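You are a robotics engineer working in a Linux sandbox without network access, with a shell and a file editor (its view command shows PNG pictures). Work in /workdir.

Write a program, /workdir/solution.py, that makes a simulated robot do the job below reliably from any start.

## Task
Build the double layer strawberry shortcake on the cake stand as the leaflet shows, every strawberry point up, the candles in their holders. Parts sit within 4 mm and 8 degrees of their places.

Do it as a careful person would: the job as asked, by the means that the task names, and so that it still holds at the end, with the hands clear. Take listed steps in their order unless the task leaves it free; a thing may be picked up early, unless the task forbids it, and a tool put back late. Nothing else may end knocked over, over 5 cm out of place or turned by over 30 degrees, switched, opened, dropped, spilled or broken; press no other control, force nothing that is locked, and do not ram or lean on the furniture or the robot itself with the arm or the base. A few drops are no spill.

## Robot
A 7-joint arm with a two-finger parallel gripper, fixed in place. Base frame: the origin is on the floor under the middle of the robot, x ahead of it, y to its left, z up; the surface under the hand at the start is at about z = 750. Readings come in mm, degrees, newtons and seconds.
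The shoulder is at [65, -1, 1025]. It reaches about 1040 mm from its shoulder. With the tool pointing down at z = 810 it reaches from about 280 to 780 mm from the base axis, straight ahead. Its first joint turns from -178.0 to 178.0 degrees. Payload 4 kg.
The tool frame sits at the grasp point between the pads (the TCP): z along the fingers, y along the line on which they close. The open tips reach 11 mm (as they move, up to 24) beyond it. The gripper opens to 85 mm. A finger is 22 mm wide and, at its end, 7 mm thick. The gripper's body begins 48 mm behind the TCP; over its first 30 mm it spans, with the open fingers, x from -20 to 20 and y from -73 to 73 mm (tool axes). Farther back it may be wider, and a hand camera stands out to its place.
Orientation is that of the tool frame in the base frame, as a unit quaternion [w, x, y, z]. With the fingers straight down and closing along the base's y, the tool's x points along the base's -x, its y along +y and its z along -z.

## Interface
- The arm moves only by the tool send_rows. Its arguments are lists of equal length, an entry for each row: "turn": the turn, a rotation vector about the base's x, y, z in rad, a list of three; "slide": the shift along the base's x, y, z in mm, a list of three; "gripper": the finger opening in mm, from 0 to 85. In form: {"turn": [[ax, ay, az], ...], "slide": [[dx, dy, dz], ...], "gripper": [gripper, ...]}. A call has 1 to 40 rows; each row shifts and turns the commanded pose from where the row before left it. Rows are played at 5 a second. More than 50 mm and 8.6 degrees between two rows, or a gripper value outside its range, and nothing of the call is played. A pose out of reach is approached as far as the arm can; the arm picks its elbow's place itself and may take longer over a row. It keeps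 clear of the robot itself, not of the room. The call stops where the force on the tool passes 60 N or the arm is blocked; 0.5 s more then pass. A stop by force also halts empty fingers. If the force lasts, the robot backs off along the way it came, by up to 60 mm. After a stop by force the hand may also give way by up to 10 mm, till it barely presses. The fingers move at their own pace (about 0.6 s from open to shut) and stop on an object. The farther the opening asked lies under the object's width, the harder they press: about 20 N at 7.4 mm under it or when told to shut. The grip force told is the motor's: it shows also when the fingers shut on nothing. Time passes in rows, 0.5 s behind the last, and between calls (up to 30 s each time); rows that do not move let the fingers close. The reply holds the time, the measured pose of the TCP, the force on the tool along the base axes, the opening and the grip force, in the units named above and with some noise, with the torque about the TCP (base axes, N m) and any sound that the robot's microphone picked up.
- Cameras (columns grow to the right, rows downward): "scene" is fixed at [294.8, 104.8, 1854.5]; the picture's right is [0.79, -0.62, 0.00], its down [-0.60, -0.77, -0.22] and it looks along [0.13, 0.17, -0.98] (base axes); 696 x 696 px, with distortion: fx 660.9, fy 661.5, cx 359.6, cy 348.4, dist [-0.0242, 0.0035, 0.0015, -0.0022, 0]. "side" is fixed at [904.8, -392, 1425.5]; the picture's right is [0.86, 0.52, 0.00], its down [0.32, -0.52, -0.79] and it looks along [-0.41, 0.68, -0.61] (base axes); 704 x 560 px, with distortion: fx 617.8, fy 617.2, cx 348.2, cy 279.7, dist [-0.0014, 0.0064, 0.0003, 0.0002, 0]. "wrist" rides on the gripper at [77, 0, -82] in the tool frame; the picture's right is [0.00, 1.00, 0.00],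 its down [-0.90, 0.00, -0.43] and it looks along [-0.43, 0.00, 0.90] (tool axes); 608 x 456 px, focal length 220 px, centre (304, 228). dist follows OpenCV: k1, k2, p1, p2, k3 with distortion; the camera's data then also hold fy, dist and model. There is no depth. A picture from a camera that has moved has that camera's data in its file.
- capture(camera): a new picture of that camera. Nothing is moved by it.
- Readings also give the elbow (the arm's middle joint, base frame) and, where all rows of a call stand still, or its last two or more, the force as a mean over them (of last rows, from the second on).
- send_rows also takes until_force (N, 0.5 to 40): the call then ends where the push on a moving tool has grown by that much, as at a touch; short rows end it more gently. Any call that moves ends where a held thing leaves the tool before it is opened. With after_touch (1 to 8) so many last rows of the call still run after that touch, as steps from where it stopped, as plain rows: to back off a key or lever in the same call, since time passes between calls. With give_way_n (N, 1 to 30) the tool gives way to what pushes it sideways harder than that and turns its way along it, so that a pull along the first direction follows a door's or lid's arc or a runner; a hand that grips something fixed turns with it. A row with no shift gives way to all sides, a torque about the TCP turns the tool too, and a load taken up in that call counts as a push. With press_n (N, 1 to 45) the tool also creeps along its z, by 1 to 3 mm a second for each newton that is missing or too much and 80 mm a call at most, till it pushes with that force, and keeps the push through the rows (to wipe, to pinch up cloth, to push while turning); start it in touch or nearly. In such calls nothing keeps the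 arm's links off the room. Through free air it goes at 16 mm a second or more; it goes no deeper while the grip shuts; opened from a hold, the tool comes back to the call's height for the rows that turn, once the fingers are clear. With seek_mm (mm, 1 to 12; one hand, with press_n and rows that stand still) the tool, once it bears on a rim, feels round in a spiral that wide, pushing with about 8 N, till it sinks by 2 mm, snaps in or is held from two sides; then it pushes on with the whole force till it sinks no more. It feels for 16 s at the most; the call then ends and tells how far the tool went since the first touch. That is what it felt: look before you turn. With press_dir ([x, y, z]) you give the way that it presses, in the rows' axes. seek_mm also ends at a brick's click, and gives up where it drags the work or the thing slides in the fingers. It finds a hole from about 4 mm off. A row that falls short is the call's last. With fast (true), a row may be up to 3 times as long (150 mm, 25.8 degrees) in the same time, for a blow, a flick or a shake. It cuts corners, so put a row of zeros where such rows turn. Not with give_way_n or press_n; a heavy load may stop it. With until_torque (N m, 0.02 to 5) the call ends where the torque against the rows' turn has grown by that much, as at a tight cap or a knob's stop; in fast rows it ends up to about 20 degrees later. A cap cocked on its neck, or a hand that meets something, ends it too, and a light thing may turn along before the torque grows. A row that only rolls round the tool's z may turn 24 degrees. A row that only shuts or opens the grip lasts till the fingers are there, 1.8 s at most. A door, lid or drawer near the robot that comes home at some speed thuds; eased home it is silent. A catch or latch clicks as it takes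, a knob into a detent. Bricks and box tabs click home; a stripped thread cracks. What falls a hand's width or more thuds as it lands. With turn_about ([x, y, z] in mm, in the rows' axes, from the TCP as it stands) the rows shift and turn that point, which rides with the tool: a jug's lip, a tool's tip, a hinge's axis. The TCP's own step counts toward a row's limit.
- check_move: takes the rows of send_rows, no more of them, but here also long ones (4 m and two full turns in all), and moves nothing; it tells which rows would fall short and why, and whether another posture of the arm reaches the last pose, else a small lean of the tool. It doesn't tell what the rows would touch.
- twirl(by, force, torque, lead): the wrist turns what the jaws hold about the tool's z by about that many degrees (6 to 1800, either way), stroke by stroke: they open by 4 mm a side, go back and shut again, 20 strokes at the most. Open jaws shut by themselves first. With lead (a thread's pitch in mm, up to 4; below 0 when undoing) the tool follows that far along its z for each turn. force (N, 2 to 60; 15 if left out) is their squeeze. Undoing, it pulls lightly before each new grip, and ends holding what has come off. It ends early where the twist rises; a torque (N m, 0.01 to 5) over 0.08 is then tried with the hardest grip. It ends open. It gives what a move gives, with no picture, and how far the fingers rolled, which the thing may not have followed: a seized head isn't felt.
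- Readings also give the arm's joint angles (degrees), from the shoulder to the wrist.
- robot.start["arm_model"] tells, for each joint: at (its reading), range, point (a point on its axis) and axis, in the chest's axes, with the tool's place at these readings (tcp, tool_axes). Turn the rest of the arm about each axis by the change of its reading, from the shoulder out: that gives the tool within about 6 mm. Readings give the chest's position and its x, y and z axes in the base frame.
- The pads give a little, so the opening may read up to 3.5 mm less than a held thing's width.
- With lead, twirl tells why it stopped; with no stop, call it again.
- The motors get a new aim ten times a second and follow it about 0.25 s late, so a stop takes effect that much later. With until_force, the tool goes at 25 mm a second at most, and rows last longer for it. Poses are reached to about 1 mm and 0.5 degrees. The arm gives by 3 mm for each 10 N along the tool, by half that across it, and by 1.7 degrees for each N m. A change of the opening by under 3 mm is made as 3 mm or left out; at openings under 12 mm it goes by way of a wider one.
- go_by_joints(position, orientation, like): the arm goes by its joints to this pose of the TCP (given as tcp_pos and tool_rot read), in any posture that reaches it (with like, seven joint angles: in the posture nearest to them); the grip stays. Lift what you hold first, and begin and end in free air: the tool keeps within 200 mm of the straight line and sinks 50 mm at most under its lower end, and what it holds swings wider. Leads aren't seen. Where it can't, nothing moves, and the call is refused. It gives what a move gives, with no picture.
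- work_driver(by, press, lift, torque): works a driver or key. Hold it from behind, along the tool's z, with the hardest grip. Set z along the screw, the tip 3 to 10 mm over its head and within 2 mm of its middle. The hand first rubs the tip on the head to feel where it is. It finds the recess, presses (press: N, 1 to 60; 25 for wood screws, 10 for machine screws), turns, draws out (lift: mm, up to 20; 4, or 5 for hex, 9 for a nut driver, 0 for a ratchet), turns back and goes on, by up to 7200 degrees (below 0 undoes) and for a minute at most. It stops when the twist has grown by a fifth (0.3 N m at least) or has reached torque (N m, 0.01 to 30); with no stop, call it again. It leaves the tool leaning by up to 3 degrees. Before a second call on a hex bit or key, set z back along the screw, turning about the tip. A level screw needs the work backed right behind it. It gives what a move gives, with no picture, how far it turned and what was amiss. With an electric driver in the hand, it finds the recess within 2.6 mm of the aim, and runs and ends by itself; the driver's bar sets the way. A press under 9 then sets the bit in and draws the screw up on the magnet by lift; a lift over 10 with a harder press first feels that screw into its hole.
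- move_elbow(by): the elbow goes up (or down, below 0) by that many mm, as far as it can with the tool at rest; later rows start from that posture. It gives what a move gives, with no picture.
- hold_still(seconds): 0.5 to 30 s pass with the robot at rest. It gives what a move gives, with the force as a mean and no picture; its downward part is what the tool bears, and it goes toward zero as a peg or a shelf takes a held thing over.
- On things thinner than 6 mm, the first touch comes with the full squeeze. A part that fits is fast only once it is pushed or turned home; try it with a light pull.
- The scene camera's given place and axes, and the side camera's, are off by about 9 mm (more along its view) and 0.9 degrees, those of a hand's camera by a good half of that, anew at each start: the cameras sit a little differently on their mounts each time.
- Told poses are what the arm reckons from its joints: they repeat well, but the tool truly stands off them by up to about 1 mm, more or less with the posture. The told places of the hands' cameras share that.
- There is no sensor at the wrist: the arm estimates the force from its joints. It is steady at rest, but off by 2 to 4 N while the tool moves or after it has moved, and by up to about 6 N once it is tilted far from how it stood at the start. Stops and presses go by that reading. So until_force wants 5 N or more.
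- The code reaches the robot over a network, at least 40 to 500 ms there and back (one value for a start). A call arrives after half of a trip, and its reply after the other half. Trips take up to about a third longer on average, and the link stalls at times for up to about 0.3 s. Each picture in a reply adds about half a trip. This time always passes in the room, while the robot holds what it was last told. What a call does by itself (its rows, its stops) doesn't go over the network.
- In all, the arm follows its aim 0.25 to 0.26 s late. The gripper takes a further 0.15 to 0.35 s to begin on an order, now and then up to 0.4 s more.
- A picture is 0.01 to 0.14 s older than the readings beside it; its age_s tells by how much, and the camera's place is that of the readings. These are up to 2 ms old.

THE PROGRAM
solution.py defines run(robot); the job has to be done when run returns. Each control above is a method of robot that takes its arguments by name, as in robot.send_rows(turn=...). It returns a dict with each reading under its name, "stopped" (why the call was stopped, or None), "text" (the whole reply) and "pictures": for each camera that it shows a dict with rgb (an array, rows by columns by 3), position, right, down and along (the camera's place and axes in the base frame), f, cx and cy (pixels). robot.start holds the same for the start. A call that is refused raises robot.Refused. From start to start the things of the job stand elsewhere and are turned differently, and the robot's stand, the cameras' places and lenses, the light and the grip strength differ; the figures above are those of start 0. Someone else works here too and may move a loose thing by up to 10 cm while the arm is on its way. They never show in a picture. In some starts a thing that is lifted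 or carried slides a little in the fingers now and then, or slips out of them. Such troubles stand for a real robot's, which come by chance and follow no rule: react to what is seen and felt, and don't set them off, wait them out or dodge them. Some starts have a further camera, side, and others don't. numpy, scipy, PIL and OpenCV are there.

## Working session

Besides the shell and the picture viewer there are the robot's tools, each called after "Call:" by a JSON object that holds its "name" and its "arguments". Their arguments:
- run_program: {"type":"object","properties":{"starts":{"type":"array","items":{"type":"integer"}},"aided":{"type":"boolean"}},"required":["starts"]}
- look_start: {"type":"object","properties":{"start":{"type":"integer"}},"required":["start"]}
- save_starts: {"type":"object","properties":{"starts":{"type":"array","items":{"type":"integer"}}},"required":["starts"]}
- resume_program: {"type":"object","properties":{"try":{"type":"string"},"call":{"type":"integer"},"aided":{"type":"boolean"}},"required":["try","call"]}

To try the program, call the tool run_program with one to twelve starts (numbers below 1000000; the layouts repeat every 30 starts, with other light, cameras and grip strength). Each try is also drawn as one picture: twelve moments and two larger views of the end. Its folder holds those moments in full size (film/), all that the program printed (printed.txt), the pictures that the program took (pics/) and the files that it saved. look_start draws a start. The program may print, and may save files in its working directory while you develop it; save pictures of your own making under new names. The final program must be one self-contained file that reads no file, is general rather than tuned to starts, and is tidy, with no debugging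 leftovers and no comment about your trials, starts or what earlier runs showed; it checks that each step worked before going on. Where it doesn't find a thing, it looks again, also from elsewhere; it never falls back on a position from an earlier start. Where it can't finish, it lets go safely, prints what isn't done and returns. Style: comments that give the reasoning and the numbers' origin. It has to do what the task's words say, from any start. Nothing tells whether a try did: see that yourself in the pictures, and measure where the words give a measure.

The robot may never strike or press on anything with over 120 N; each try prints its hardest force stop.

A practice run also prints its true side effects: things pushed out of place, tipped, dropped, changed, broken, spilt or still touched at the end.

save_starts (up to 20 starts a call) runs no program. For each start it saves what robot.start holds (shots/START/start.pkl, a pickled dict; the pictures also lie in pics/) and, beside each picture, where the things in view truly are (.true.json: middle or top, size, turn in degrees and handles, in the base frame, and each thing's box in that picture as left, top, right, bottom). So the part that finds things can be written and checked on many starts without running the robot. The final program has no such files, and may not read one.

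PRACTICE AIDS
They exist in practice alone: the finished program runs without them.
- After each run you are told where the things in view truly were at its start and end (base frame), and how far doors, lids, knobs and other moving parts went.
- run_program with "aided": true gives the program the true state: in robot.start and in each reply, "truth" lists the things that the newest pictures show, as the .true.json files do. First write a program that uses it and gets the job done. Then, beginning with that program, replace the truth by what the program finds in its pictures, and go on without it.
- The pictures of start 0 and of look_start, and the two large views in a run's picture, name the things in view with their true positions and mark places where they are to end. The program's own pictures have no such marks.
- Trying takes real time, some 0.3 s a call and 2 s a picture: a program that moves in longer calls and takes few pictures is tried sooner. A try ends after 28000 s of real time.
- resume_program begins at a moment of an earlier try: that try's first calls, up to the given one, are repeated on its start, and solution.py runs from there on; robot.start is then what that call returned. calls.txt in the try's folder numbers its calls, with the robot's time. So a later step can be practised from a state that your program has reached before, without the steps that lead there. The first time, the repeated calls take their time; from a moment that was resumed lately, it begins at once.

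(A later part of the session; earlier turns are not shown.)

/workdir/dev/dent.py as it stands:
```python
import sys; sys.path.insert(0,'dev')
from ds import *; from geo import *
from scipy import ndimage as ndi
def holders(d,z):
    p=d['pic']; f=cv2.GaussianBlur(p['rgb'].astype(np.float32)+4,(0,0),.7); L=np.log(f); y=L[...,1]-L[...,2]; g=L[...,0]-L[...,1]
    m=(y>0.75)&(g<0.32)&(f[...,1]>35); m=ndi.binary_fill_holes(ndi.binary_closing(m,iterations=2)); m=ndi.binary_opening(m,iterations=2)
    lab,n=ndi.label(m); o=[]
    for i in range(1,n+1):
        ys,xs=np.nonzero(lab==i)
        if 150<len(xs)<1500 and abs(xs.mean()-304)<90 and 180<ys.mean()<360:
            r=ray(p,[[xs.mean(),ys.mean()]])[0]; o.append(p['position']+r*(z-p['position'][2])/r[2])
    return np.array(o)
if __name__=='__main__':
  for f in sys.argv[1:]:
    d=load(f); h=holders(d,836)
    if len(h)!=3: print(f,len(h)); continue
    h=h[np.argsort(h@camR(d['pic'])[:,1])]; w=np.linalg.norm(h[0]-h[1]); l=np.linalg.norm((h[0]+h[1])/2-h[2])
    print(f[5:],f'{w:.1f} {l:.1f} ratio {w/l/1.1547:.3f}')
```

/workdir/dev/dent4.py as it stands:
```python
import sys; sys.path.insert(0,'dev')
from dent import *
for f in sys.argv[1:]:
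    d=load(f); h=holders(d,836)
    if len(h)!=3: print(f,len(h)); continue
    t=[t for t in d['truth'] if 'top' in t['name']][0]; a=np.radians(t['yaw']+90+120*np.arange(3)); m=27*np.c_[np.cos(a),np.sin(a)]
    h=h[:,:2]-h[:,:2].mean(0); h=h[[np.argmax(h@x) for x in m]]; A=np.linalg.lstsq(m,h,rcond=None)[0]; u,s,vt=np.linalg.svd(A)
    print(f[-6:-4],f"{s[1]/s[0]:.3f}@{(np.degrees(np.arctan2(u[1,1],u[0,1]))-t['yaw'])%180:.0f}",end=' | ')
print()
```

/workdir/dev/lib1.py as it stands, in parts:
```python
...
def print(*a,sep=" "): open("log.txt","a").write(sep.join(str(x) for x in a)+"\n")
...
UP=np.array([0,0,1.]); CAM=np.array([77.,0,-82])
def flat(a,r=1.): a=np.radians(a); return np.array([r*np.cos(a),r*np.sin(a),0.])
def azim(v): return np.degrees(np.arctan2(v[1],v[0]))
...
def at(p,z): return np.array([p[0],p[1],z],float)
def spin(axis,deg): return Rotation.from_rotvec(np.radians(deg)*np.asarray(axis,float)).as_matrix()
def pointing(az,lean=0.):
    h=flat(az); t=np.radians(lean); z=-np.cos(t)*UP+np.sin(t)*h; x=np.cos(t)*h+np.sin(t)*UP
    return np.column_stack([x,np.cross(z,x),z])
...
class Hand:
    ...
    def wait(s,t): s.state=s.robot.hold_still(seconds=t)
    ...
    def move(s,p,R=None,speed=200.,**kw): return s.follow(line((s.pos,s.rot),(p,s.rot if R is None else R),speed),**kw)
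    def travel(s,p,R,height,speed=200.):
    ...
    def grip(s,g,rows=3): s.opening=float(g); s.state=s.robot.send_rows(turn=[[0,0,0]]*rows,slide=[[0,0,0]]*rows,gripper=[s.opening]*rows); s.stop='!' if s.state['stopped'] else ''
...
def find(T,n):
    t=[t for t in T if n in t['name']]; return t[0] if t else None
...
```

```bash
cd /workdir && for r in runs/029_start11; do cat $r/log.txt | sed 's/ g [0-9.]* w/ w/' | cut -c1-170; python dev/dent4.py $r/*_d?.pkl; done
```

```text
shut 0.0/33.4
TRIAL 2.2 5.0 28 13.3 14.1/9.4 23.1/0.2 2.3 14.1
  STOP stopped in row 1: the held thing left the too 14.1 1.7
pried8 13.6_5.6 2.4 ([771.0, 182.0, 816.0], -41.0, 1) [ -5. -24.  47.] t44 [777.8, 151.3, 858.4] F [1.2, -0.1, 0.4] w 13.6 gf 2.0
pried12 13.6_4.0 2.6 ([770.0, 183.0, 817.0], -41.0, 2) [ -5. -23.  46.] t51 [778.1, 151.4, 857.6] F [0.5, -1.2, 1.8] w 13.6 gf 2.5
pried16 13.6_3.3 2.6 ([770.0, 183.0, 817.0], -42.0, 2) [ -6. -21.  49.] t59 [778.3, 149.3, 858.4] F [-1.4, 1.4, -0.7] w 13.6 gf 2.5
pried20 13.6_3.2 3.1 ([770.0, 183.0, 817.0], -42.0, 3) [ -6. -19.  51.] t66 [778.9, 147.8, 858.3] F [-0.9, 0.8, -0.6] w 13.6 gf 3.0
pried24 13.6_3.0 3.6 ([771.0, 182.0, 817.0], -42.0, 2) [ -6. -16.  53.] t74 [779.9, 145.4, 858.8] F [-0.7, 0.2, 0.3] w 13.6 gf 3.8
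half ([770.0, 185.0, 816.0], -43.0, 0) [-10.  -9.  68.] t78 [772.3, 163.4, 881.9] F [1.0, 0.6, 0.8] w 12.8 gf 0.0
rolled ([770.0, 185.0, 816.0], -43.0, 0) [-15.  -2.  90.] t82 [762.2, 185.4, 906.8] F [-1.0, 0.1, 1.2] w 12.8 gf 0.1
([770.0, 185.0, 816.0], -43.0, 0)
TRIAL 2.2 5.0 22 13.3 14.1/2.9 13.6/2.3 2.0 13.6
pried8 14.1_3.8 2.6 ([770.0, 185.0, 817.0], -44.0, 1) [ -7. -25.  43.] t118 [775.8, 154.6, 857.0] F [1.1, -0.8, 0.3] w 13.6 gf 2.1
pried12 14.1_3.7 3.3 ([771.0, 185.0, 817.0], -44.0, 1) [ -8. -22.  46.] t125 [777.4, 154.1, 857.7] F [-0.9, 1.0, -2.9] w 13.6 gf 2.8
pried16 14.1_3.4 3.2 ([771.0, 185.0, 817.0], -45.0, 1) [ -8. -20.  49.] t132 [776.9, 151.9, 859.0] F [-1.7, 1.0, -2.1] w 13.6 gf 2.9
pried20 13.6_2.9 3.1 ([771.0, 185.0, 817.0], -45.0, 3) [ -8. -20.  51.] t139 [777.8, 149.6, 858.4] F [-0.3, -1.4, -0.4] w 13.6 gf 3.3
pried24 14.1_3.7 3.3 ([771.0, 185.0, 817.0], -45.0, 3) [ -9. -17.  53.] t147 [778.3, 148.0, 858.6] F [-0.4, 1.5, -2.0] w 13.6 gf 2.9
half ([771.0, 189.0, 816.0], -45.0, 0) [-12. -10.  66.] t151 [774.3, 163.6, 878.4] F [-1.8, 1.1, -1.3] w 12.8 gf 0.0
rolled ([771.0, 189.0, 816.0], -45.0, 0) [-16.  -5.  82.] t155 [769.0, 179.2, 899.3] F [-0.5, 1.5, 1.5] w 12.8 gf 0.1
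  SHORT [772.2 187.2 893.1] [776. 189. 890.] [33.2, 54.8, 39.6, 59.8, -34.6, 53.3, 4.8]
([771.0, 189.0, 816.0], -45.0, 0)
TRIAL 2.2 4.5 34 13.3 14.1/3.0 13.6/2.3 2.0 13.6
pried8 14.1_4.3 2.8 ([771.0, 189.0, 817.0], -45.0, 1) [ -7. -24.  43.] t190 [775.3, 159.0, 857.0] F [-0.6, 0.1, 1.4] w 13.6 gf 2.8
pried12 13.6_3.3 2.4 ([772.0, 189.0, 817.0], -46.0, 1) [ -8. -23.  47.] t198 [776.9, 157.2, 859.0] F [-0.3, -0.3, 0.1] w 13.6 gf 2.1
  STOP stopped in row 5: the held thing left the too 14.1 2.7
pried16 13.6_3.2 2.6 ([771.0, 189.0, 817.0], -46.0, 3) [ -9. -21.  48.] t206 [776.7, 155.4, 858.4] F [0.2, 0.9, -0.8] w 13.6 gf 2.7
pried20 13.6_3.0 3.3 ([772.0, 189.0, 817.0], -46.0, 3) [ -9. -19.  51.] t214 [778.1, 153.7, 858.6] F [0.2, 0.7, 0.4] w 13.6 gf 2.9
pried24 14.1_3.4 3.2 ([772.0, 189.0, 817.0], -46.0, 3) [-10. -17.  52.] t221 [778.5, 152.3, 858.5] F [-1.1, -0.6, -0.5] w 13.6 gf 3.2
half ([770.0, 193.0, 816.0], -47.0, 0) [-15.  -9.  70.] t226 [771.7, 174.9, 885.5] F [-1.4, 0.2, 0.0] w 12.8 gf 0.0
rolled ([770.0, 193.0, 816.0], -47.0, 0) [-20.  -3.  95.] t229 [763.4, 205.6, 911.7] F [-1.9, -0.8, 2.1] w 12.8 gf 0.1
([770.0, 193.0, 816.0], -47.0, 0)
d0 0.972@42 | d1 0.945@166 | d2 0.947@165 | d3 0.951@163 | 
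```

```bash
cd /workdir && cat > dev/t30.py <<'EOF'
def run(robot):
    H=Hand(robot); T=robot.start['truth']; S=np.array(find(T,'stand')['centre']); board=762.
    R=pointing(azim(S),5); p=at(S,1000)-R@CAM-flat(azim(S),60)
    q=Rotation.from_matrix(R).as_quat(); H.state=robot.go_by_joints(position=p.tolist(),orientation=[q[3],*q[:3]],like=[azim(S),20,0,90,0,70,0])
    H.grip(0,4); print('shut',H.wf); kg=H.state['grip_force']/8; t=find(T,'top'); U=np.array(t['centre'])
    def cycle(g,n=3):
        H.grip(26,1); H.wait(3); t0=H.state['time']; H.grip(g,1); o=[g,f"{H.state['time']-t0:.1f}:"+H.wf+H.stop]; odd=[]
        for k in range(n):
            H.wait(.5); o.append(f"{H.state['time']-t0:.1f}:"+H.wf)
            if H.state['width']>17: odd.append(H.state['text'])
        print(*o)
        for x in odd: print('   ODD',x.replace('\n',' ; '))
    for k in range(20): cycle(round(12.2+.1*k,1),2)
    az=t['yaw']+90; R=pointing(az,10); H.opening=26.
    p=at(U+flat(az,27+1.5),board+68+11*np.sin(np.radians(10)))-R[:,2]*24
    H.travel(p+22*UP,R,0); H.move(p,R,speed=50); H.move(p,R); print('holder')
    for k in range(24): cycle(round(14.2-.1*k,1),5)
EOF
cat dev/lib1.py dev/t30.py > solution.py
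```

```text
(no output)
```

Call:
{"name": "run_program", "arguments": {"starts": [11], "aided": true}}

```text
start 11: the program ran to its end; ended at 533 s after 297 calls; force stops 0; side effects: cake upper broken; cake upper is still touched; picture: runs/030_start11/film.png
truly, at the start (base frame, mm): cake stand middle [547.0, 365.0, 777.0], turned -45.0 degrees; bottom sponge layer middle [363.0, 584.0, 825.0], turned -35.0 degrees; top sponge layer middle [767.0, 181.0, 816.0], turned -35.0 degrees; hulled strawberry middle [298.0, 349.0, 777.0], turned -45.0 degrees; hulled strawberry middle [319.0, 421.0, 777.0], turned 2.0 degrees; hulled strawberry middle [244.0, 397.0, 777.0], turned 49.0 degrees; hulled strawberry middle [268.0, 471.0, 777.0], turned 96.0 degrees; hulled strawberry middle [197.0, 451.0, 777.0], turned 143.0 degrees; hulled strawberry middle [212.0, 518.0, 777.0], turned -170.0 degrees; hulled strawberry middle [148.0, 504.0, 777.0], turned -123.0 degrees; hulled strawberry middle [530.0, 114.0, 777.0], turned -76.0 degrees; hulled strawberry middle [600.0, 133.0, 777.0], turned -29.0 degrees; hulled strawberry middle [585.0, 67.0, 777.0], turned 18.0 degrees; hulled strawberry middle [650.0, 81.0, 777.0], turned 65.0 degrees; hulled strawberry middle [633.0, 14.0, 777.0], turned 112.0 degrees; hulled strawberry middle [705.0, 34.0, 777.0], turned 159.0 degrees
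truly, at the end (base frame, mm): cake stand middle [547.0, 365.0, 777.0], turned -45.0 degrees; bottom sponge layer middle [363.0, 584.0, 825.0], turned -35.0 degrees; top sponge layer middle [766.0, 180.0, 816.0], turned -35.0 degrees; hulled strawberry middle [298.0, 349.0, 777.0], turned -45.0 degrees; hulled strawberry middle [319.0, 421.0, 777.0], turned 2.0 degrees; hulled strawberry middle [244.0, 397.0, 777.0], turned 49.0 degrees; hulled strawberry middle [267.0, 471.0, 777.0], turned 96.0 degrees; hulled strawberry middle [196.0, 451.0, 777.0], turned 143.0 degrees; hulled strawberry middle [212.0, 518.0, 777.0], turned -170.0 degrees; hulled strawberry middle [148.0, 504.0, 777.0], turned -123.0 degrees; hulled strawberry middle [530.0, 114.0, 777.0], turned -76.0 degrees; hulled strawberry middle [600.0, 133.0, 777.0], turned -29.0 degrees; hulled strawberry middle [585.0, 67.0, 777.0], turned 18.0 degrees; hulled strawberry middle [650.0, 81.0, 777.0], turned 65.0 degrees; hulled strawberry middle [633.0, 14.0, 777.0], turned 112.0 degrees; hulled strawberry middle [705.0, 34.0, 777.0], turned 159.0 degrees
```

```bash
cd /workdir && cat runs/030_start11/log.txt | cut -c1-400
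```

```text
shut 0.0/33.4
12.2 1.2:12.1/0.0 2.5:12.1/0.1 3.9:12.1/0.1
12.3 1.4:12.1/0.2 2.8:12.1/0.1 4.1:12.1/0.0
12.4 1.4:12.1/0.1 2.8:12.1/0.1 4.1:12.1/0.1
12.5 1.8:12.8/0.1 3.2:12.8/0.1 4.5:12.8/0.1
12.6 1.5:12.8/0.2 2.8:12.8/0.1 4.2:12.8/0.0
12.7 1.4:12.8/0.0 2.8:12.8/0.1 4.2:12.8/0.0
12.8 1.5:12.8/0.0 2.8:12.8/0.1 4.2:12.8/0.0
12.9 1.4:12.8/0.1 2.8:12.8/0.1 4.1:12.8/0.0
13.0 1.5:12.8/0.0 2.8:12.8/0.0 4.2:12.8/0.0
13.1 1.4:12.8/0.2 2.8:12.8/0.0 4.1:12.8/0.0
13.2 1.3:12.8/0.1 2.6:12.8/0.0 4.0:12.8/0.1
13.3 1.5:12.8/0.1 2.8:12.8/0.0 4.1:12.8/0.1
13.4 1.3:12.8/0.1 2.6:12.8/0.1 4.0:12.8/0.0
13.5 1.5:14.1/0.0 2.8:14.1/0.1 4.2:14.1/0.0
13.6 1.4:14.1/0.2 2.8:14.1/0.0 4.2:14.1/0.0
13.7 1.5:14.1/0.0 2.9:14.1/0.1 4.2:14.1/0.0
13.8 1.4:14.1/0.1 2.9:14.1/0.0 4.3:14.1/0.0
13.9 1.3:14.1/0.2 2.6:14.1/0.1 4.0:14.1/0.1
14.0 1.4:14.1/0.0 2.7:14.1/0.0 4.1:14.1/0.0
14.1 1.5:14.1/0.1 2.8:14.1/0.0 4.2:14.1/0.0
holder
14.2 1.2:15.2/5.5 2.6:14.7/2.8 4.0:14.7/3.0 5.3:14.7/2.6 6.6:14.3/2.9 8.0:14.7/2.9
14.1 1.5:14.7/5.1 2.8:14.3/3.1 4.1:14.3/2.8 5.5:14.3/3.2 6.9:14.7/3.7 8.3:14.3/3.8
14.0 1.5:14.7/6.0 2.8:14.3/3.2 4.2:14.3/2.3 5.5:14.1/2.8 6.9:14.3/2.3 8.2:14.3/2.5
13.9 2.5:12.1/41.8 3.9:14.7/1.5 5.2:14.7/1.4 6.6:14.7/1.5 7.9:14.7/1.3 9.3:14.7/1.2
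13.8 1.4:14.3/3.1 2.8:14.3/2.4 4.1:14.3/2.4 5.5:14.3/2.4 6.8:14.3/1.8 8.1:14.3/1.9
13.7 1.5:14.3/5.2 2.8:14.1/2.4 4.2:13.6/2.5 5.5:13.6/1.6 6.9:13.6/2.4 8.3:13.6/2.2
13.6 1.4:14.3/3.0 2.8:14.3/2.4 4.2:14.3/2.0 5.5:14.3/2.6 6.9:14.3/1.7 8.2:14.3/2.2
13.5 1.5:14.3/3.4 2.8:14.1/2.2 4.2:14.1/1.6 5.5:14.1/2.3 6.9:14.1/1.7 8.2:14.1/2.7
13.4 2.2:11.7/41.6 3.6:13.6/3.1 4.9:13.2/1.8 6.3:13.2/2.3 7.6:13.2/1.5 9.0:13.6/1.9
13.3 1.4:13.6/1.8 2.7:13.6/1.5 4.1:13.6/1.0 5.5:13.6/1.7 6.9:13.6/1.5 8.3:13.6/1.5
13.2 1.5:13.6/3.1 2.8:13.2/2.2 4.2:13.2/1.5 5.6:13.2/2.0 6.9:13.2/2.3 8.3:13.2/2.5
13.1 1.5:13.6/1.6 2.8:13.6/2.0 4.2:13.6/2.4 5.5:13.6/2.2 6.9:13.6/1.2 8.2:13.6/1.2
13.0 1.6:13.6/2.8 2.9:13.2/2.3 4.3:13.2/2.3 5.7:13.2/2.3 7.0:13.2/2.2 8.4:13.2/2.6
12.9 1.5:13.6/1.6 2.8:13.6/2.0 4.2:13.6/1.3 5.5:13.6/1.4 6.9:13.6/1.6 8.2:13.6/1.4
12.8 1.2:13.6/3.8 2.6:13.2/1.8 3.9:13.2/2.2 5.3:13.2/2.0 6.6:13.2/1.3 8.0:13.2/2.1
12.7 1.5:13.2/4.5 2.9:12.8/2.2 4.2:12.8/2.3 5.6:12.8/2.4 7.0:12.8/2.3 8.3:12.8/2.7
12.6 2.5:10.3/41.4 3.9:13.2/0.8 5.3:13.2/1.4 6.6:13.2/0.4 8.0:13.2/0.1 9.3:13.2/0.2
12.5 1.4:12.8/2.2 2.8:12.8/2.0 4.1:12.8/2.0 5.5:12.8/2.0 6.9:12.8/1.9 8.3:12.8/1.9
12.4 1.5:12.8/0.2 2.9:12.8/0.7 4.2:12.8/0.1 5.6:12.8/0.2 7.0:12.8/0.3 8.3:12.8/0.2
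12.3 1.4:12.8/0.0 2.8:12.8/0.0 4.2:12.8/0.1 5.5:12.8/0.1 6.8:12.8/0.1 8.2:12.8/0.0
12.2 1.5:12.8/0.0 2.8:12.8/0.1 4.2:12.8/0.0 5.5:12.8/0.1 6.9:12.8/0.0 8.3:12.8/0.0
12.1 1.4:12.3/2.5 2.8:12.3/1.7 4.1:12.3/2.4 5.4:12.3/1.4 6.8:12.3/1.5 8.1:12.3/2.3
12.0 1.4:12.8/1.6 2.8:12.8/2.1 4.1:12.8/1.5 5.5:12.8/1.6 6.8:12.8/1.5 8.2:12.8/1.3
11.9 1.4:12.3/3.1 2.8:12.3/2.3 4.1:12.3/2.4 5.5:12.3/2.3 6.8:12.3/2.8 8.2:12.3/2.4
```

```bash
cd /workdir && head -8 runs/026_start13/calls.txt | cut -c1-200; python - <<'EOF'
import re,numpy as np
L=open('/workdir/runs/026_start13/calls.txt').read().splitlines()
t=[float(re.search(r'([\d.]+) s',l).group(1)) for l in L if re.search(r'([\d.]+) s',l)]
d=np.diff(t); print(np.round(d,1).tolist())
EOF
```

```text
1 1.9 s send_rows
2 3.3 s send_rows
3 4.7 s send_rows
4 6.2 s send_rows
5 7.4 s send_rows
6 8.6 s send_rows
7 9.8 s send_rows
8 10.9 s send_rows
[1.4, 1.4, 1.5, 1.2, 1.2, 1.2, 1.1, 1.2, 1.5, 1.7, 1.2, 1.4, 1.2, 1.4, 1.6, 1.4, 1.4, 1.4, 1.2, 1.2, 1.4, 1.3, 1.4, 1.4, 1.5, 1.4, 1.4, 1.4, 1.4, 1.5, 1.1, 1.5, 1.4, 1.2, 1.4, 1.1, 1.3, 1.4, 1.4, 1.5, 1.2, 1.2, 1.3, 1.5, 1.2, 1.4, 1.1, 1.4, 1.2, 1.5, 1.4, 1.4, 1.6, 1.1, 1.2, 1.2, 1.4, 1.5, 1.2, 1.4, 1.4, 1.4, 1.2, 1.4, 1.2, 1.4, 1.2, 1.5, 1.2, 1.4, 1.4, 1.5, 1.4, 1.2, 1.4, 1.6, 1.4, 1.1, 1.4, 1.2, 1.2, 1.3, 1.5, 1.5, 1.6, 1.3, 1.4, 1.4, 1.4, 1.2, 1.2, 1.4, 1.2, 1.4, 1.3, 1.4, 1.2, 1.5, 1.5, 1.3, 1.5, 1.2, 1.5, 1.4, 1.4, 1.4, 1.2, 1.4, 1.2, 1.6, 1.3, 1.3, 1.3, 1.5, 1.5, 1.2, 1.6, 1.4, 1.4, 1.5, 1.4, 1.5, 1.2, 1.5, 1.4, 1.2, 1.5, 1.3, 1.5, 1.2, 1.5, 1.5, 1.2, 1.6, 1.5, 1.4, 1.2, 1.3, 1.4, 1.2, 1.4, 1.3, 1.2, 1.4, 1.6, 1.3, 1.5, 1.5, 1.2, 1.3, 1.5, 1.2, 1.5, 1.4, 1.3, 1.3, 1.2, 1.3, 1.5, 1.4, 1.5, 1.4, 1.4, 1.4, 1.3, 1.2, 1.5, 1.3, 1.7, 1.2, 1.4, 1.4, 1.1, 1.4, 1.1, 1.4, 1.2, 1.4, 1.4, 1.4, 1.3, 1.2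, 1.4, 1.4, 1.2, 1.5, 1.4, 1.4, 1.5, 1.2, 1.2, 1.4, 1.6, 1.2, 1.4, 1.2, 1.4, 1.2, 1.4, 1.4, 1.2, 1.4, 1.5, 1.3, 1.6, 1.4, 1.3, 1.5, 1.4, 1.4, 1.5, 1.3, 1.4, 1.2, 1.3, 1.4, 1.4, 1.8, 1.6, 1.4, 1.3, 1.0, 1.5, 1.4, 1.4, 1.5, 1.4, 1.7, 1.4, 1.4, 1.5, 1.4, 1.4, 1.5, 1.5, 1.4, 1.5, 1.5, 1.2, 1.5, 1.4, 1.3, 1.4, 1.5, 1.4, 1.5, 1.4, 1.5, 1.5, 1.5, 1.2, 1.5, 1.4, 1.2, 1.5, 1.5, 1.3, 1.0, 1.8, 1.0, 1.7, 1.5, 1.8, 1.0, 1.8, 0.9, 1.8, 1.1, 1.7, 1.1, 1.7, 1.0, 1.8, 1.0, 1.8, 1.0, 1.7, 1.0, 1.8, 1.0, 1.7, 1.0, 1.8, 1.0, 1.8]
```

```bash
cd /workdir && cat > dev/t31.py <<'EOF'
def run(robot):
    H=Hand(robot); T=robot.start['truth']; S=np.array(find(T,'stand')['centre']); board=762.; kit=find(T,'stand')['yaw']
    R=pointing(azim(S),5); p=at(S,1000)-R@CAM-flat(azim(S),60)
    q=Rotation.from_matrix(R).as_quat(); H.state=robot.go_by_joints(position=p.tolist(),orientation=[q[3],*q[:3]],like=[azim(S),20,0,90,0,70,0])
    H.grip(0,4); print('shut',H.wf); t=find(T,'top'); U=np.array(t['centre'])
    def wig(gs):
        n=len(gs); H.opening=gs[-1]; H.state=robot.send_rows(turn=[[0,0,.004*(-1)**i] for i in range(n)],slide=[[0,0,.6*(-1)**i] for i in range(n)],gripper=list(gs)); H.stop='!' if H.state['stopped'] else ''
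    def cycle(g,start,mode,n=2,wait=0):
        H.grip(start,1)
        if wait: H.wait(wait)
        t0=H.state['time']
        if mode=='still': H.grip(g,1)
        else: wig([g]*2)
        o=[mode,round(start-g,1),round(g,1),f"{H.state['time']-t0:.1f}:"+H.wf+H.stop]
        for k in range(n):
            wig([g]*2); o.append(f"{H.state['time']-t0:.1f}:"+H.wf+H.stop)
        print(*o); return H.state['width'],H.state['grip_force']
    K=S+spin(UP,kit)@[0,-185,0]; R=pointing(kit+90); H.opening=30.
    H.travel(at(K,900),R,0); H.move(at(K,800),R,speed=60); H.move(at(K,800),R); H.grip(15,1); print('socket',H.wf)
    w0=H.state['width']+.3; rng=np.random.default_rng(0)
    for k in range(36): cycle(w0-rng.uniform(.3,3),30,'still')
    H.grip(26,1); H.move(at(K,900),R)
    az=t['yaw']+90; R=pointing(az,10); H.opening=26.
    p=at(U+flat(az,27+1.5),board+68+11*np.sin(np.radians(10)))-R[:,2]*24
    H.travel(p+22*UP,R,900); H.move(p,R,speed=50); H.move(p,R); print('holder'); w0=14.4
    for k in range(45):
        g=w0-rng.uniform(1.2,2.4); m=k%3
        w,F=cycle(g,[g+12,g+12,g+3.3][m],['still','move','move'][m],3,2)
        if F>.8: w0=.5*w0+.5*(w+F/3.6)
        else: w0-=.8
EOF
cat dev/lib1.py dev/t31.py > solution.py
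```

```text
(no output)
```

Call:
{"name": "run_program", "arguments": {"starts": [11], "aided": true}}

```text
start 11: the program ran to its end; ended at 680 s after 425 calls; force stops 0; side effects: cake upper broken; cake upper is still touched; picture: runs/031_start11/film.png
truly, at the start (base frame, mm): cake stand middle [547.0, 365.0, 777.0], turned -45.0 degrees; bottom sponge layer middle [363.0, 584.0, 825.0], turned -35.0 degrees; top sponge layer middle [767.0, 181.0, 816.0], turned -35.0 degrees; hulled strawberry middle [298.0, 349.0, 777.0], turned -45.0 degrees; hulled strawberry middle [319.0, 421.0, 777.0], turned 2.0 degrees; hulled strawberry middle [244.0, 397.0, 777.0], turned 49.0 degrees; hulled strawberry middle [268.0, 471.0, 777.0], turned 96.0 degrees; hulled strawberry middle [197.0, 451.0, 777.0], turned 143.0 degrees; hulled strawberry middle [212.0, 518.0, 777.0], turned -170.0 degrees; hulled strawberry middle [148.0, 504.0, 777.0], turned -123.0 degrees; hulled strawberry middle [530.0, 114.0, 777.0], turned -76.0 degrees; hulled strawberry middle [600.0, 133.0, 777.0], turned -29.0 degrees; hulled strawberry middle [585.0, 67.0, 777.0], turned 18.0 degrees; hulled strawberry middle [650.0, 81.0, 777.0], turned 65.0 degrees; hulled strawberry middle [633.0, 14.0, 777.0], turned 112.0 degrees; hulled strawberry middle [705.0, 34.0, 777.0], turned 159.0 degrees
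truly, at the end (base frame, mm): cake stand middle [547.0, 365.0, 777.0], turned -45.0 degrees; bottom sponge layer middle [363.0, 584.0, 825.0], turned -35.0 degrees; top sponge layer middle [767.0, 182.0, 816.0], turned -35.0 degrees; hulled strawberry middle [298.0, 349.0, 777.0], turned -45.0 degrees; hulled strawberry middle [319.0, 421.0, 777.0], turned 2.0 degrees; hulled strawberry middle [244.0, 397.0, 777.0], turned 49.0 degrees; hulled strawberry middle [268.0, 471.0, 777.0], turned 96.0 degrees; hulled strawberry middle [197.0, 451.0, 777.0], turned 143.0 degrees; hulled strawberry middle [212.0, 518.0, 777.0], turned -170.0 degrees; hulled strawberry middle [148.0, 504.0, 777.0], turned -123.0 degrees; hulled strawberry middle [530.0, 114.0, 777.0], turned -76.0 degrees; hulled strawberry middle [600.0, 133.0, 777.0], turned -29.0 degrees; hulled strawberry middle [585.0, 67.0, 777.0], turned 18.0 degrees; hulled strawberry middle [650.0, 81.0, 777.0], turned 65.0 degrees; hulled strawberry middle [633.0, 14.0, 777.0], turned 112.0 degrees; hulled strawberry middle [705.0, 34.0, 777.0], turned 159.0 degrees
```

```bash
cd /workdir && cat runs/031_start11/log.txt | cut -c1-200
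```

```text
shut 0.0/33.4
socket 18.0/15.4
still 13.7 16.3 1.4:18.0/5.6 2.7:18.0/5.9 3.9:18.0/5.4
still 12.7 17.3 1.4:18.0/1.3 2.7:18.0/0.8 3.9:18.0/0.8
still 12.1 17.9 1.5:18.0/0.3 2.7:18.0/0.1 4.0:18.0/0.4
still 12.0 18.0 1.4:18.0/0.1 2.7:18.0/1.2 3.9:18.0/0.1
still 14.2 15.8 1.6:18.0/12.0 2.9:18.0/11.4 4.1:18.0/11.6
still 14.5 15.5 1.4:18.0/12.1 2.7:18.0/12.6 3.9:18.0/12.1
still 13.6 16.4 1.5:18.0/16.1 2.7:18.0/8.8 4.0:18.0/8.8
still 14.0 16.0 1.7:18.0/11.0 2.9:18.0/12.4 4.1:18.0/10.9
still 13.5 16.5 1.4:18.0/5.1 2.7:18.0/5.1 3.9:18.0/5.0
still 14.5 15.5 1.7:18.0/11.9 2.9:18.0/11.7 4.1:18.0/11.9
still 14.2 15.8 1.4:18.0/8.9 3.3:18.0/11.8 4.5:18.0/11.8
still 12.0 18.0 1.4:18.5/0.0 2.7:18.5/0.6 3.9:18.5/0.2
still 14.3 15.7 2.1:18.0/12.0 3.4:18.0/11.9 4.6:18.0/12.2
still 12.1 17.9 1.5:18.5/0.0 2.7:18.5/0.3 3.9:18.5/0.1
still 14.0 16.0 1.4:18.0/12.1 2.7:18.0/12.1 3.9:18.0/11.7
still 12.5 17.5 1.4:18.0/1.6 2.6:18.0/2.1 3.9:18.0/2.3
still 14.3 15.7 1.7:18.0/12.1 2.9:18.0/11.7 4.2:18.0/11.4
still 13.5 16.5 1.5:18.0/4.2 2.7:18.0/5.1 4.0:18.0/5.5
still 12.8 17.2 1.5:18.0/1.1 2.7:18.0/1.4 4.0:18.0/1.2
still 13.1 16.9 1.5:18.0/3.1 2.7:18.0/3.4 4.0:18.0/3.9
still 12.1 17.9 1.4:18.0/0.5 2.6:18.0/0.9 3.9:18.0/1.1
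still 12.3 17.7 1.7:18.0/0.6 2.9:18.0/1.0 4.2:18.0/1.4
still 13.8 16.2 1.4:18.0/6.7 2.7:18.0/6.4 4.0:18.0/6.0
still 13.7 16.3 2.1:18.0/8.5 3.4:18.0/8.7 4.7:18.0/8.3
still 13.7 16.3 1.3:18.0/15.8 2.6:18.0/8.1 3.8:18.0/8.5
still 13.0 17.0 1.4:18.0/1.9 2.7:18.0/1.9 3.9:18.0/1.6
still 14.7 15.3 1.5:18.0/12.0 2.7:18.0/12.0 3.9:18.0/12.3
still 14.6 15.4 1.4:18.0/11.7 2.7:18.0/10.6 4.0:18.0/11.4
still 13.9 16.1 1.7:18.0/11.4 2.9:18.0/11.9 4.1:18.0/11.3
still 13.8 16.2 2.2:18.0/8.5 3.4:18.0/8.5 4.7:18.0/8.1
still 13.9 16.1 1.7:18.0/11.9 2.9:18.0/11.3 4.2:18.0/11.0
still 13.1 16.9 1.5:18.0/4.8 2.8:18.0/4.6 4.1:18.0/4.5
still 12.4 17.6 1.4:18.0/1.0 2.7:18.0/0.4 3.9:18.0/1.5
still 13.9 16.1 1.5:18.0/7.3 2.7:18.0/6.7 3.9:18.0/7.7
still 13.4 16.6 2.3:18.0/4.9 3.5:18.0/5.6 4.8:18.0/4.9
still 12.8 17.2 1.2:18.0/1.0 2.5:18.0/0.7 3.7:18.0/1.0
holder
still 12.0 12.6 1.4:14.3/14.0 3.6:10.8/40.8 4.5:13.2/2.6! 5.7:13.2/1.9
move 12.0 11.8 1.3:13.2/11.0 3.3:15.6/1.0! 4.0:12.3/1.0! 5.3:12.3/1.9
move 3.3 11.1 1.3:12.1/12.1 2.5:21.1/0.1! 3.8:11.7/2.7 5.0:11.2/2.0
still 12.0 11.0 2.7:12.1/1.3! 4.5:10.8/41.2 6.3:11.2/3.1 7.5:11.2/2.1
move 12.0 10.3 1.7:11.2/5.5 3.0:10.8/3.7 4.2:10.8/3.3 5.5:10.8/2.6
move 3.3 10.3 1.2:11.2/13.8 2.7:11.7/4.6! 4.7:20.5/0.0! 6.0:10.8/3.3
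still 12.0 9.9 1.4:11.2/5.9 2.7:10.8/3.7 3.9:10.3/3.3 5.2:10.3/2.6
move 12.0 9.8 1.8:10.8/8.0 3.0:9.9/5.6 4.2:9.9/5.2 5.5:9.9/4.6
move 3.3 9.6 1.7:9.9/13.0 3.0:10.8/1.5! 4.8:18.7/0.0! 6.5:9.9/6.1
still 12.0 9.2 1.4:9.9/19.4 2.8:19.1/0.2! 4.0:9.7/5.9 5.2:9.7/4.1
move 12.0 9.7 1.2:10.3/6.2 2.5:9.9/3.9 3.7:9.7/3.2 5.0:9.7/2.8
move 3.3 8.9 1.2:9.9/20.9 2.8:9.9/5.4! 4.0:9.7/4.2 5.3:9.2/3.7
still 12.0 9.2 1.5:9.9/6.0 2.7:9.7/4.0 4.0:9.2/2.7 5.2:9.2/2.6
move 12.0 8.0 1.7:9.2/19.1 2.9:7.9/14.6 4.2:7.9/14.2 5.4:7.9/13.9
move 3.3 8.8 2.0:9.9/7.6 3.3:9.2/4.6 4.7:8.8/4.6 5.9:8.8/3.2
still 12.0 8.9 2.6:15.2/2.2! 4.6:7.7/41.7 6.3:9.7/6.3 7.6:8.8/4.1
move 12.0 7.9 1.7:9.7/6.7 3.0:8.8/4.6 4.2:8.8/3.4 5.4:8.8/3.2
move 3.3 8.6 1.8:8.8/22.1 2.8:9.2/5.2! 4.1:8.8/4.1 5.3:8.4/3.0
still 12.0 8.0 1.5:9.2/7.8 2.7:8.4/5.6 4.0:8.4/4.3 5.2:7.9/4.2
move 12.0 7.9 1.3:8.8/25.2 2.5:7.3/17.9 3.8:7.3/16.6 5.0:6.8/16.0
move 3.3 8.5 1.7:8.8/3.6 3.0:8.4/2.4 4.2:8.4/1.9 5.5:8.4/2.4
still 12.0 7.5 1.8:8.8/6.6 3.0:8.4/4.2 4.3:7.9/3.3 5.5:7.9/3.9
move 12.0 7.9 1.8:7.7/24.3 3.0:6.8/19.6 4.2:6.4/19.0 5.5:6.4/18.0
move 3.3 9.1 1.8:7.9/0.1 3.1:7.9/0.6 4.3:7.9/0.1 5.6:7.9/0.2
still 12.0 7.9 1.4:8.4/0.1 2.7:8.4/0.1 4.0:8.4/0.1 5.2:8.4/0.1
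move 12.0 7.3 1.7:7.9/4.4 3.0:7.7/3.3 4.3:7.3/2.6 5.5:7.3/2.5
move 3.3 7.1 1.8:7.9/4.8 3.1:7.7/3.8 4.3:7.7/3.4 5.5:7.3/2.5
still 12.0 6.3 1.4:7.3/31.1 2.7:5.9/25.1 3.9:5.5/24.9 5.1:5.5/24.7
move 12.0 8.7 1.2:7.9/0.1 2.4:7.9/0.1 3.7:7.9/0.0 4.9:7.9/0.0
move 3.3 7.5 1.7:8.4/0.0 3.0:8.4/0.1 4.3:8.4/0.1 5.5:8.4/0.0
still 12.0 7.2 1.5:7.7/4.0 2.7:7.3/2.8 3.9:7.3/2.5 5.2:7.3/2.1
move 12.0 5.9 1.3:6.8/32.8 2.6:5.5/28.3 3.8:5.5/28.2 5.1:5.5/27.7
move 3.3 9.1 1.8:7.9/0.1 3.0:7.9/0.1 4.3:7.9/0.1 5.5:7.9/0.1
still 12.0 8.6 1.4:8.4/0.1 2.7:8.4/0.0 3.9:8.4/0.1 5.2:8.4/0.1
move 12.0 7.2 1.2:7.7/5.1 2.5:7.3/3.4 3.7:7.3/2.4 5.0:7.3/2.4
move 3.3 6.2 1.8:6.8/30.7 3.1:5.5/26.3 4.3:5.5/27.2 5.5:5.5/27.1
still 12.0 9.1 1.5:9.9/0.0 2.7:9.9/0.1 3.9:9.9/0.1 5.2:9.9/0.1
move 12.0 7.6 1.8:7.9/0.1 3.0:7.9/0.0 4.3:7.9/0.1 5.5:7.9/0.1
move 3.3 7.4 1.8:7.9/0.0 3.0:7.9/0.1 4.2:7.9/0.1 5.5:7.9/0.0
still 12.0 6.7 1.2:7.7/5.4 2.4:7.3/4.0 3.7:7.3/2.6 4.9:6.8/2.9
move 12.0 6.1 1.8:7.3/5.7 3.0:7.3/4.4 4.3:6.8/3.8 5.6:6.8/3.6
move 3.3 5.5 1.7:7.3/32.7 3.0:5.5/27.5 4.2:5.5/27.6 5.5:5.5/27.6
still 12.0 8.2 1.5:7.9/0.2 2.7:7.9/0.0 3.9:7.9/0.1 5.2:7.9/0.1
move 12.0 8.0 1.3:7.9/0.1 2.6:7.9/0.0 3.8:7.9/0.0 5.0:7.9/0.0
move 3.3 6.8 1.9:7.7/4.5 3.1:7.3/3.4 4.3:7.3/2.7 5.6:7.3/2.2
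```

```bash
cd /workdir && cat > dev/t32.py <<'EOF'
def run(robot):
    H=Hand(robot); T=robot.start['truth']; S=np.array(find(T,'stand')['centre']); board=762.; kit=find(T,'stand')['yaw']
    R=pointing(azim(S),5); p=at(S,1000)-R@CAM-flat(azim(S),60)
    q=Rotation.from_matrix(R).as_quat(); H.state=robot.go_by_joints(position=p.tolist(),orientation=[q[3],*q[:3]],like=[azim(S),20,0,90,0,70,0])
    H.grip(0,4); print('shut',H.wf); t=find(T,'top'); U=np.array(t['centre'])
    def cycle(g,start,n=4):
        H.grip(start,1); H.wait(5); t0=H.state['time']; H.grip(g,1)
        o=[round(start-g,1),round(g,1),f"{H.state['time']-t0:.1f}:"+H.wf+H.stop]; F=[]
        for k in range(n):
            H.wait(.5); o.append(f"{H.state['time']-t0:.1f}:"+H.wf); F.append(H.state['grip_force'])
        print(*o); return H.state['width'],np.mean(F[-2:])
    az=t['yaw']+90; R=pointing(az,12); H.opening=26.
    p=at(U+flat(az,27+1.5),board+68+11*np.sin(np.radians(12)))-R[:,2]*24
    H.travel(p+22*UP,R,900); H.move(p,R,speed=50); H.move(p,R); dent=0; base=None
    for k in range(14):
        w,F=cycle([11.9,11.6,11.3][k%3 if k>5 else 0]-dent,26)
        if base is None: base=min(max(w+F/3.6,14.4),14.9)
        if base-(w+F/3.6)>.7: dent=base-(w+F/3.6)
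    H.grip(26,1)
EOF
cat dev/lib1.py dev/t32.py > solution.py
```

```text
(no output)
```

Call:
{"name": "run_program", "arguments": {"starts": [11,4,7], "aided": true}}

```text
start 11: the program ran to its end; ended at 217 s after 104 calls; force stops 0; side effects: cake upper broken; picture: runs/032_start11/film.png
truly, at the start (base frame, mm): cake stand middle [547.0, 365.0, 777.0], turned -45.0 degrees; bottom sponge layer middle [363.0, 584.0, 825.0], turned -35.0 degrees; top sponge layer middle [767.0, 181.0, 816.0], turned -35.0 degrees; hulled strawberry middle [298.0, 349.0, 777.0], turned -45.0 degrees; hulled strawberry middle [319.0, 421.0, 777.0], turned 2.0 degrees; hulled strawberry middle [244.0, 397.0, 777.0], turned 49.0 degrees; hulled strawberry middle [268.0, 471.0, 777.0], turned 96.0 degrees; hulled strawberry middle [197.0, 451.0, 777.0], turned 143.0 degrees; hulled strawberry middle [212.0, 518.0, 777.0], turned -170.0 degrees; hulled strawberry middle [148.0, 504.0, 777.0], turned -123.0 degrees; hulled strawberry middle [530.0, 114.0, 777.0], turned -76.0 degrees; hulled strawberry middle [600.0, 133.0, 777.0], turned -29.0 degrees; hulled strawberry middle [585.0, 67.0, 777.0], turned 18.0 degrees; hulled strawberry middle [650.0, 81.0, 777.0], turned 65.0 degrees; hulled strawberry middle [633.0, 14.0, 777.0], turned 112.0 degrees; hulled strawberry middle [705.0, 34.0, 777.0], turned 159.0 degrees
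truly, at the end (base frame, mm): cake stand middle [547.0, 365.0, 777.0], turned -45.0 degrees; bottom sponge layer middle [363.0, 584.0, 825.0], turned -35.0 degrees; top sponge layer middle [766.0, 181.0, 816.0], turned -35.0 degrees; hulled strawberry middle [298.0, 349.0, 777.0], turned -45.0 degrees; hulled strawberry middle [319.0, 421.0, 777.0], turned 2.0 degrees; hulled strawberry middle [244.0, 397.0, 777.0], turned 49.0 degrees; hulled strawberry middle [268.0, 471.0, 777.0], turned 96.0 degrees; hulled strawberry middle [196.0, 451.0, 777.0], turned 143.0 degrees; hulled strawberry middle [212.0, 518.0, 777.0], turned -170.0 degrees; hulled strawberry middle [148.0, 504.0, 777.0], turned -123.0 degrees; hulled strawberry middle [530.0, 114.0, 777.0], turned -76.0 degrees; hulled strawberry middle [600.0, 133.0, 777.0], turned -29.0 degrees; hulled strawberry middle [585.0, 67.0, 777.0], turned 18.0 degrees; hulled strawberry middle [650.0, 81.0, 777.0], turned 65.0 degrees; hulled strawberry middle [633.0, 14.0, 777.0], turned 112.0 degrees; hulled strawberry middle [705.0, 34.0, 777.0], turned 159.0 degrees

start 4: the program ran to its end; ended at 206 s after 104 calls; force stops 0; side effects: cake upper broken; picture: runs/032_start4/film.png
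truly, at the start (base frame, mm): cake stand middle [547.0, 365.0, 777.0], turned -45.0 degrees; bottom sponge layer middle [363.0, 584.0, 825.0], turned -35.0 degrees; top sponge layer middle [767.0, 181.0, 816.0], turned -35.0 degrees; hulled strawberry middle [298.0, 349.0, 777.0], turned -45.0 degrees; hulled strawberry middle [319.0, 421.0, 777.0], turned 2.0 degrees; hulled strawberry middle [244.0, 397.0, 777.0], turned 49.0 degrees; hulled strawberry middle [268.0, 471.0, 777.0], turned 96.0 degrees; hulled strawberry middle [197.0, 451.0, 777.0], turned 143.0 degrees; hulled strawberry middle [212.0, 518.0, 777.0], turned -170.0 degrees; hulled strawberry middle [148.0, 504.0, 777.0], turned -123.0 degrees; hulled strawberry middle [530.0, 114.0, 777.0], turned -76.0 degrees; hulled strawberry middle [600.0, 133.0, 777.0], turned -29.0 degrees; hulled strawberry middle [585.0, 67.0, 777.0], turned 18.0 degrees; hulled strawberry middle [650.0, 81.0, 777.0], turned 65.0 degrees; hulled strawberry middle [633.0, 14.0, 777.0], turned 112.0 degrees; hulled strawberry middle [705.0, 34.0, 777.0], turned 159.0 degrees
truly, at the end (base frame, mm): cake stand middle [547.0, 365.0, 777.0], turned -45.0 degrees; bottom sponge layer middle [363.0, 584.0, 825.0], turned -35.0 degrees; top sponge layer middle [767.0, 181.0, 816.0], turned -35.0 degrees; hulled strawberry middle [298.0, 349.0, 777.0], turned -45.0 degrees; hulled strawberry middle [319.0, 421.0, 777.0], turned 2.0 degrees; hulled strawberry middle [244.0, 397.0, 777.0], turned 49.0 degrees; hulled strawberry middle [268.0, 471.0, 777.0], turned 96.0 degrees; hulled strawberry middle [197.0, 451.0, 777.0], turned 143.0 degrees; hulled strawberry middle [212.0, 518.0, 777.0], turned -170.0 degrees; hulled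 strawberry middle [148.0, 504.0, 777.0], turned -123.0 degrees; hulled strawberry middle [530.0, 114.0, 777.0], turned -76.0 degrees; hulled strawberry middle [600.0, 133.0, 777.0], turned -29.0 degrees; hulled strawberry middle [585.0, 67.0, 777.0], turned 18.0 degrees; hulled strawberry middle [650.0, 81.0, 777.0], turned 65.0 degrees; hulled strawberry middle [633.0, 14.0, 777.0], turned 112.0 degrees; hulled strawberry middle [705.0, 34.0, 777.0], turned 159.0 degrees

start 7: the program ran to its end; ended at 205 s after 104 calls; force stops 0; side effects: cake upper broken; picture: runs/032_start7/film.png
truly, at the start (base frame, mm): cake stand middle [570.0, 347.0, 777.0], turned -45.0 degrees; bottom sponge layer middle [387.0, 567.0, 825.0], turned -35.0 degrees; top sponge layer middle [788.0, 163.0, 816.0], turned -35.0 degrees; hulled strawberry middle [320.0, 332.0, 777.0], turned -45.0 degrees; hulled strawberry middle [342.0, 404.0, 777.0], turned 2.0 degrees; hulled strawberry middle [267.0, 380.0, 777.0], turned 49.0 degrees; hulled strawberry middle [290.0, 455.0, 777.0], turned 96.0 degrees; hulled strawberry middle [219.0, 435.0, 777.0], turned 143.0 degrees; hulled strawberry middle [236.0, 502.0, 777.0], turned -170.0 degrees; hulled strawberry middle [171.0, 488.0, 777.0], turned -123.0 degrees; hulled strawberry middle [552.0, 97.0, 777.0], turned -76.0 degrees; hulled strawberry middle [622.0, 115.0, 777.0], turned -29.0 degrees; hulled strawberry middle [606.0, 49.0, 777.0], turned 18.0 degrees; hulled strawberry middle [671.0, 63.0, 777.0], turned 65.0 degrees; hulled strawberry middle [655.0, -4.0, 777.0], turned 112.0 degrees; hulled strawberry middle [726.0, 16.0, 777.0], turned 159.0 degrees
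truly, at the end (base frame, mm): cake stand middle [570.0, 347.0, 777.0], turned -45.0 degrees; bottom sponge layer middle [387.0, 567.0, 825.0], turned -35.0 degrees; top sponge layer middle [788.0, 163.0, 816.0], turned -35.0 degrees; hulled strawberry middle [320.0, 332.0, 777.0], turned -45.0 degrees; hulled strawberry middle [342.0, 404.0, 777.0], turned 2.0 degrees; hulled strawberry middle [267.0, 380.0, 777.0], turned 49.0 degrees; hulled strawberry middle [290.0, 455.0, 777.0], turned 96.0 degrees; hulled strawberry middle [219.0, 435.0, 777.0], turned 143.0 degrees; hulled strawberry middle [236.0, 502.0, 777.0], turned -170.0 degrees; hulled strawberry middle [171.0, 488.0, 777.0], turned -123.0 degrees; hulled strawberry middle [552.0, 97.0, 777.0], turned -76.0 degrees; hulled strawberry middle [622.0, 115.0, 777.0], turned -29.0 degrees; hulled strawberry middle [606.0, 49.0, 777.0], turned 18.0 degrees; hulled strawberry middle [671.0, 63.0, 777.0], turned 65.0 degrees; hulled strawberry middle [655.0, -4.0, 777.0], turned 112.0 degrees; hulled strawberry middle [726.0, 16.0, 777.0], turned 159.0 degrees
```

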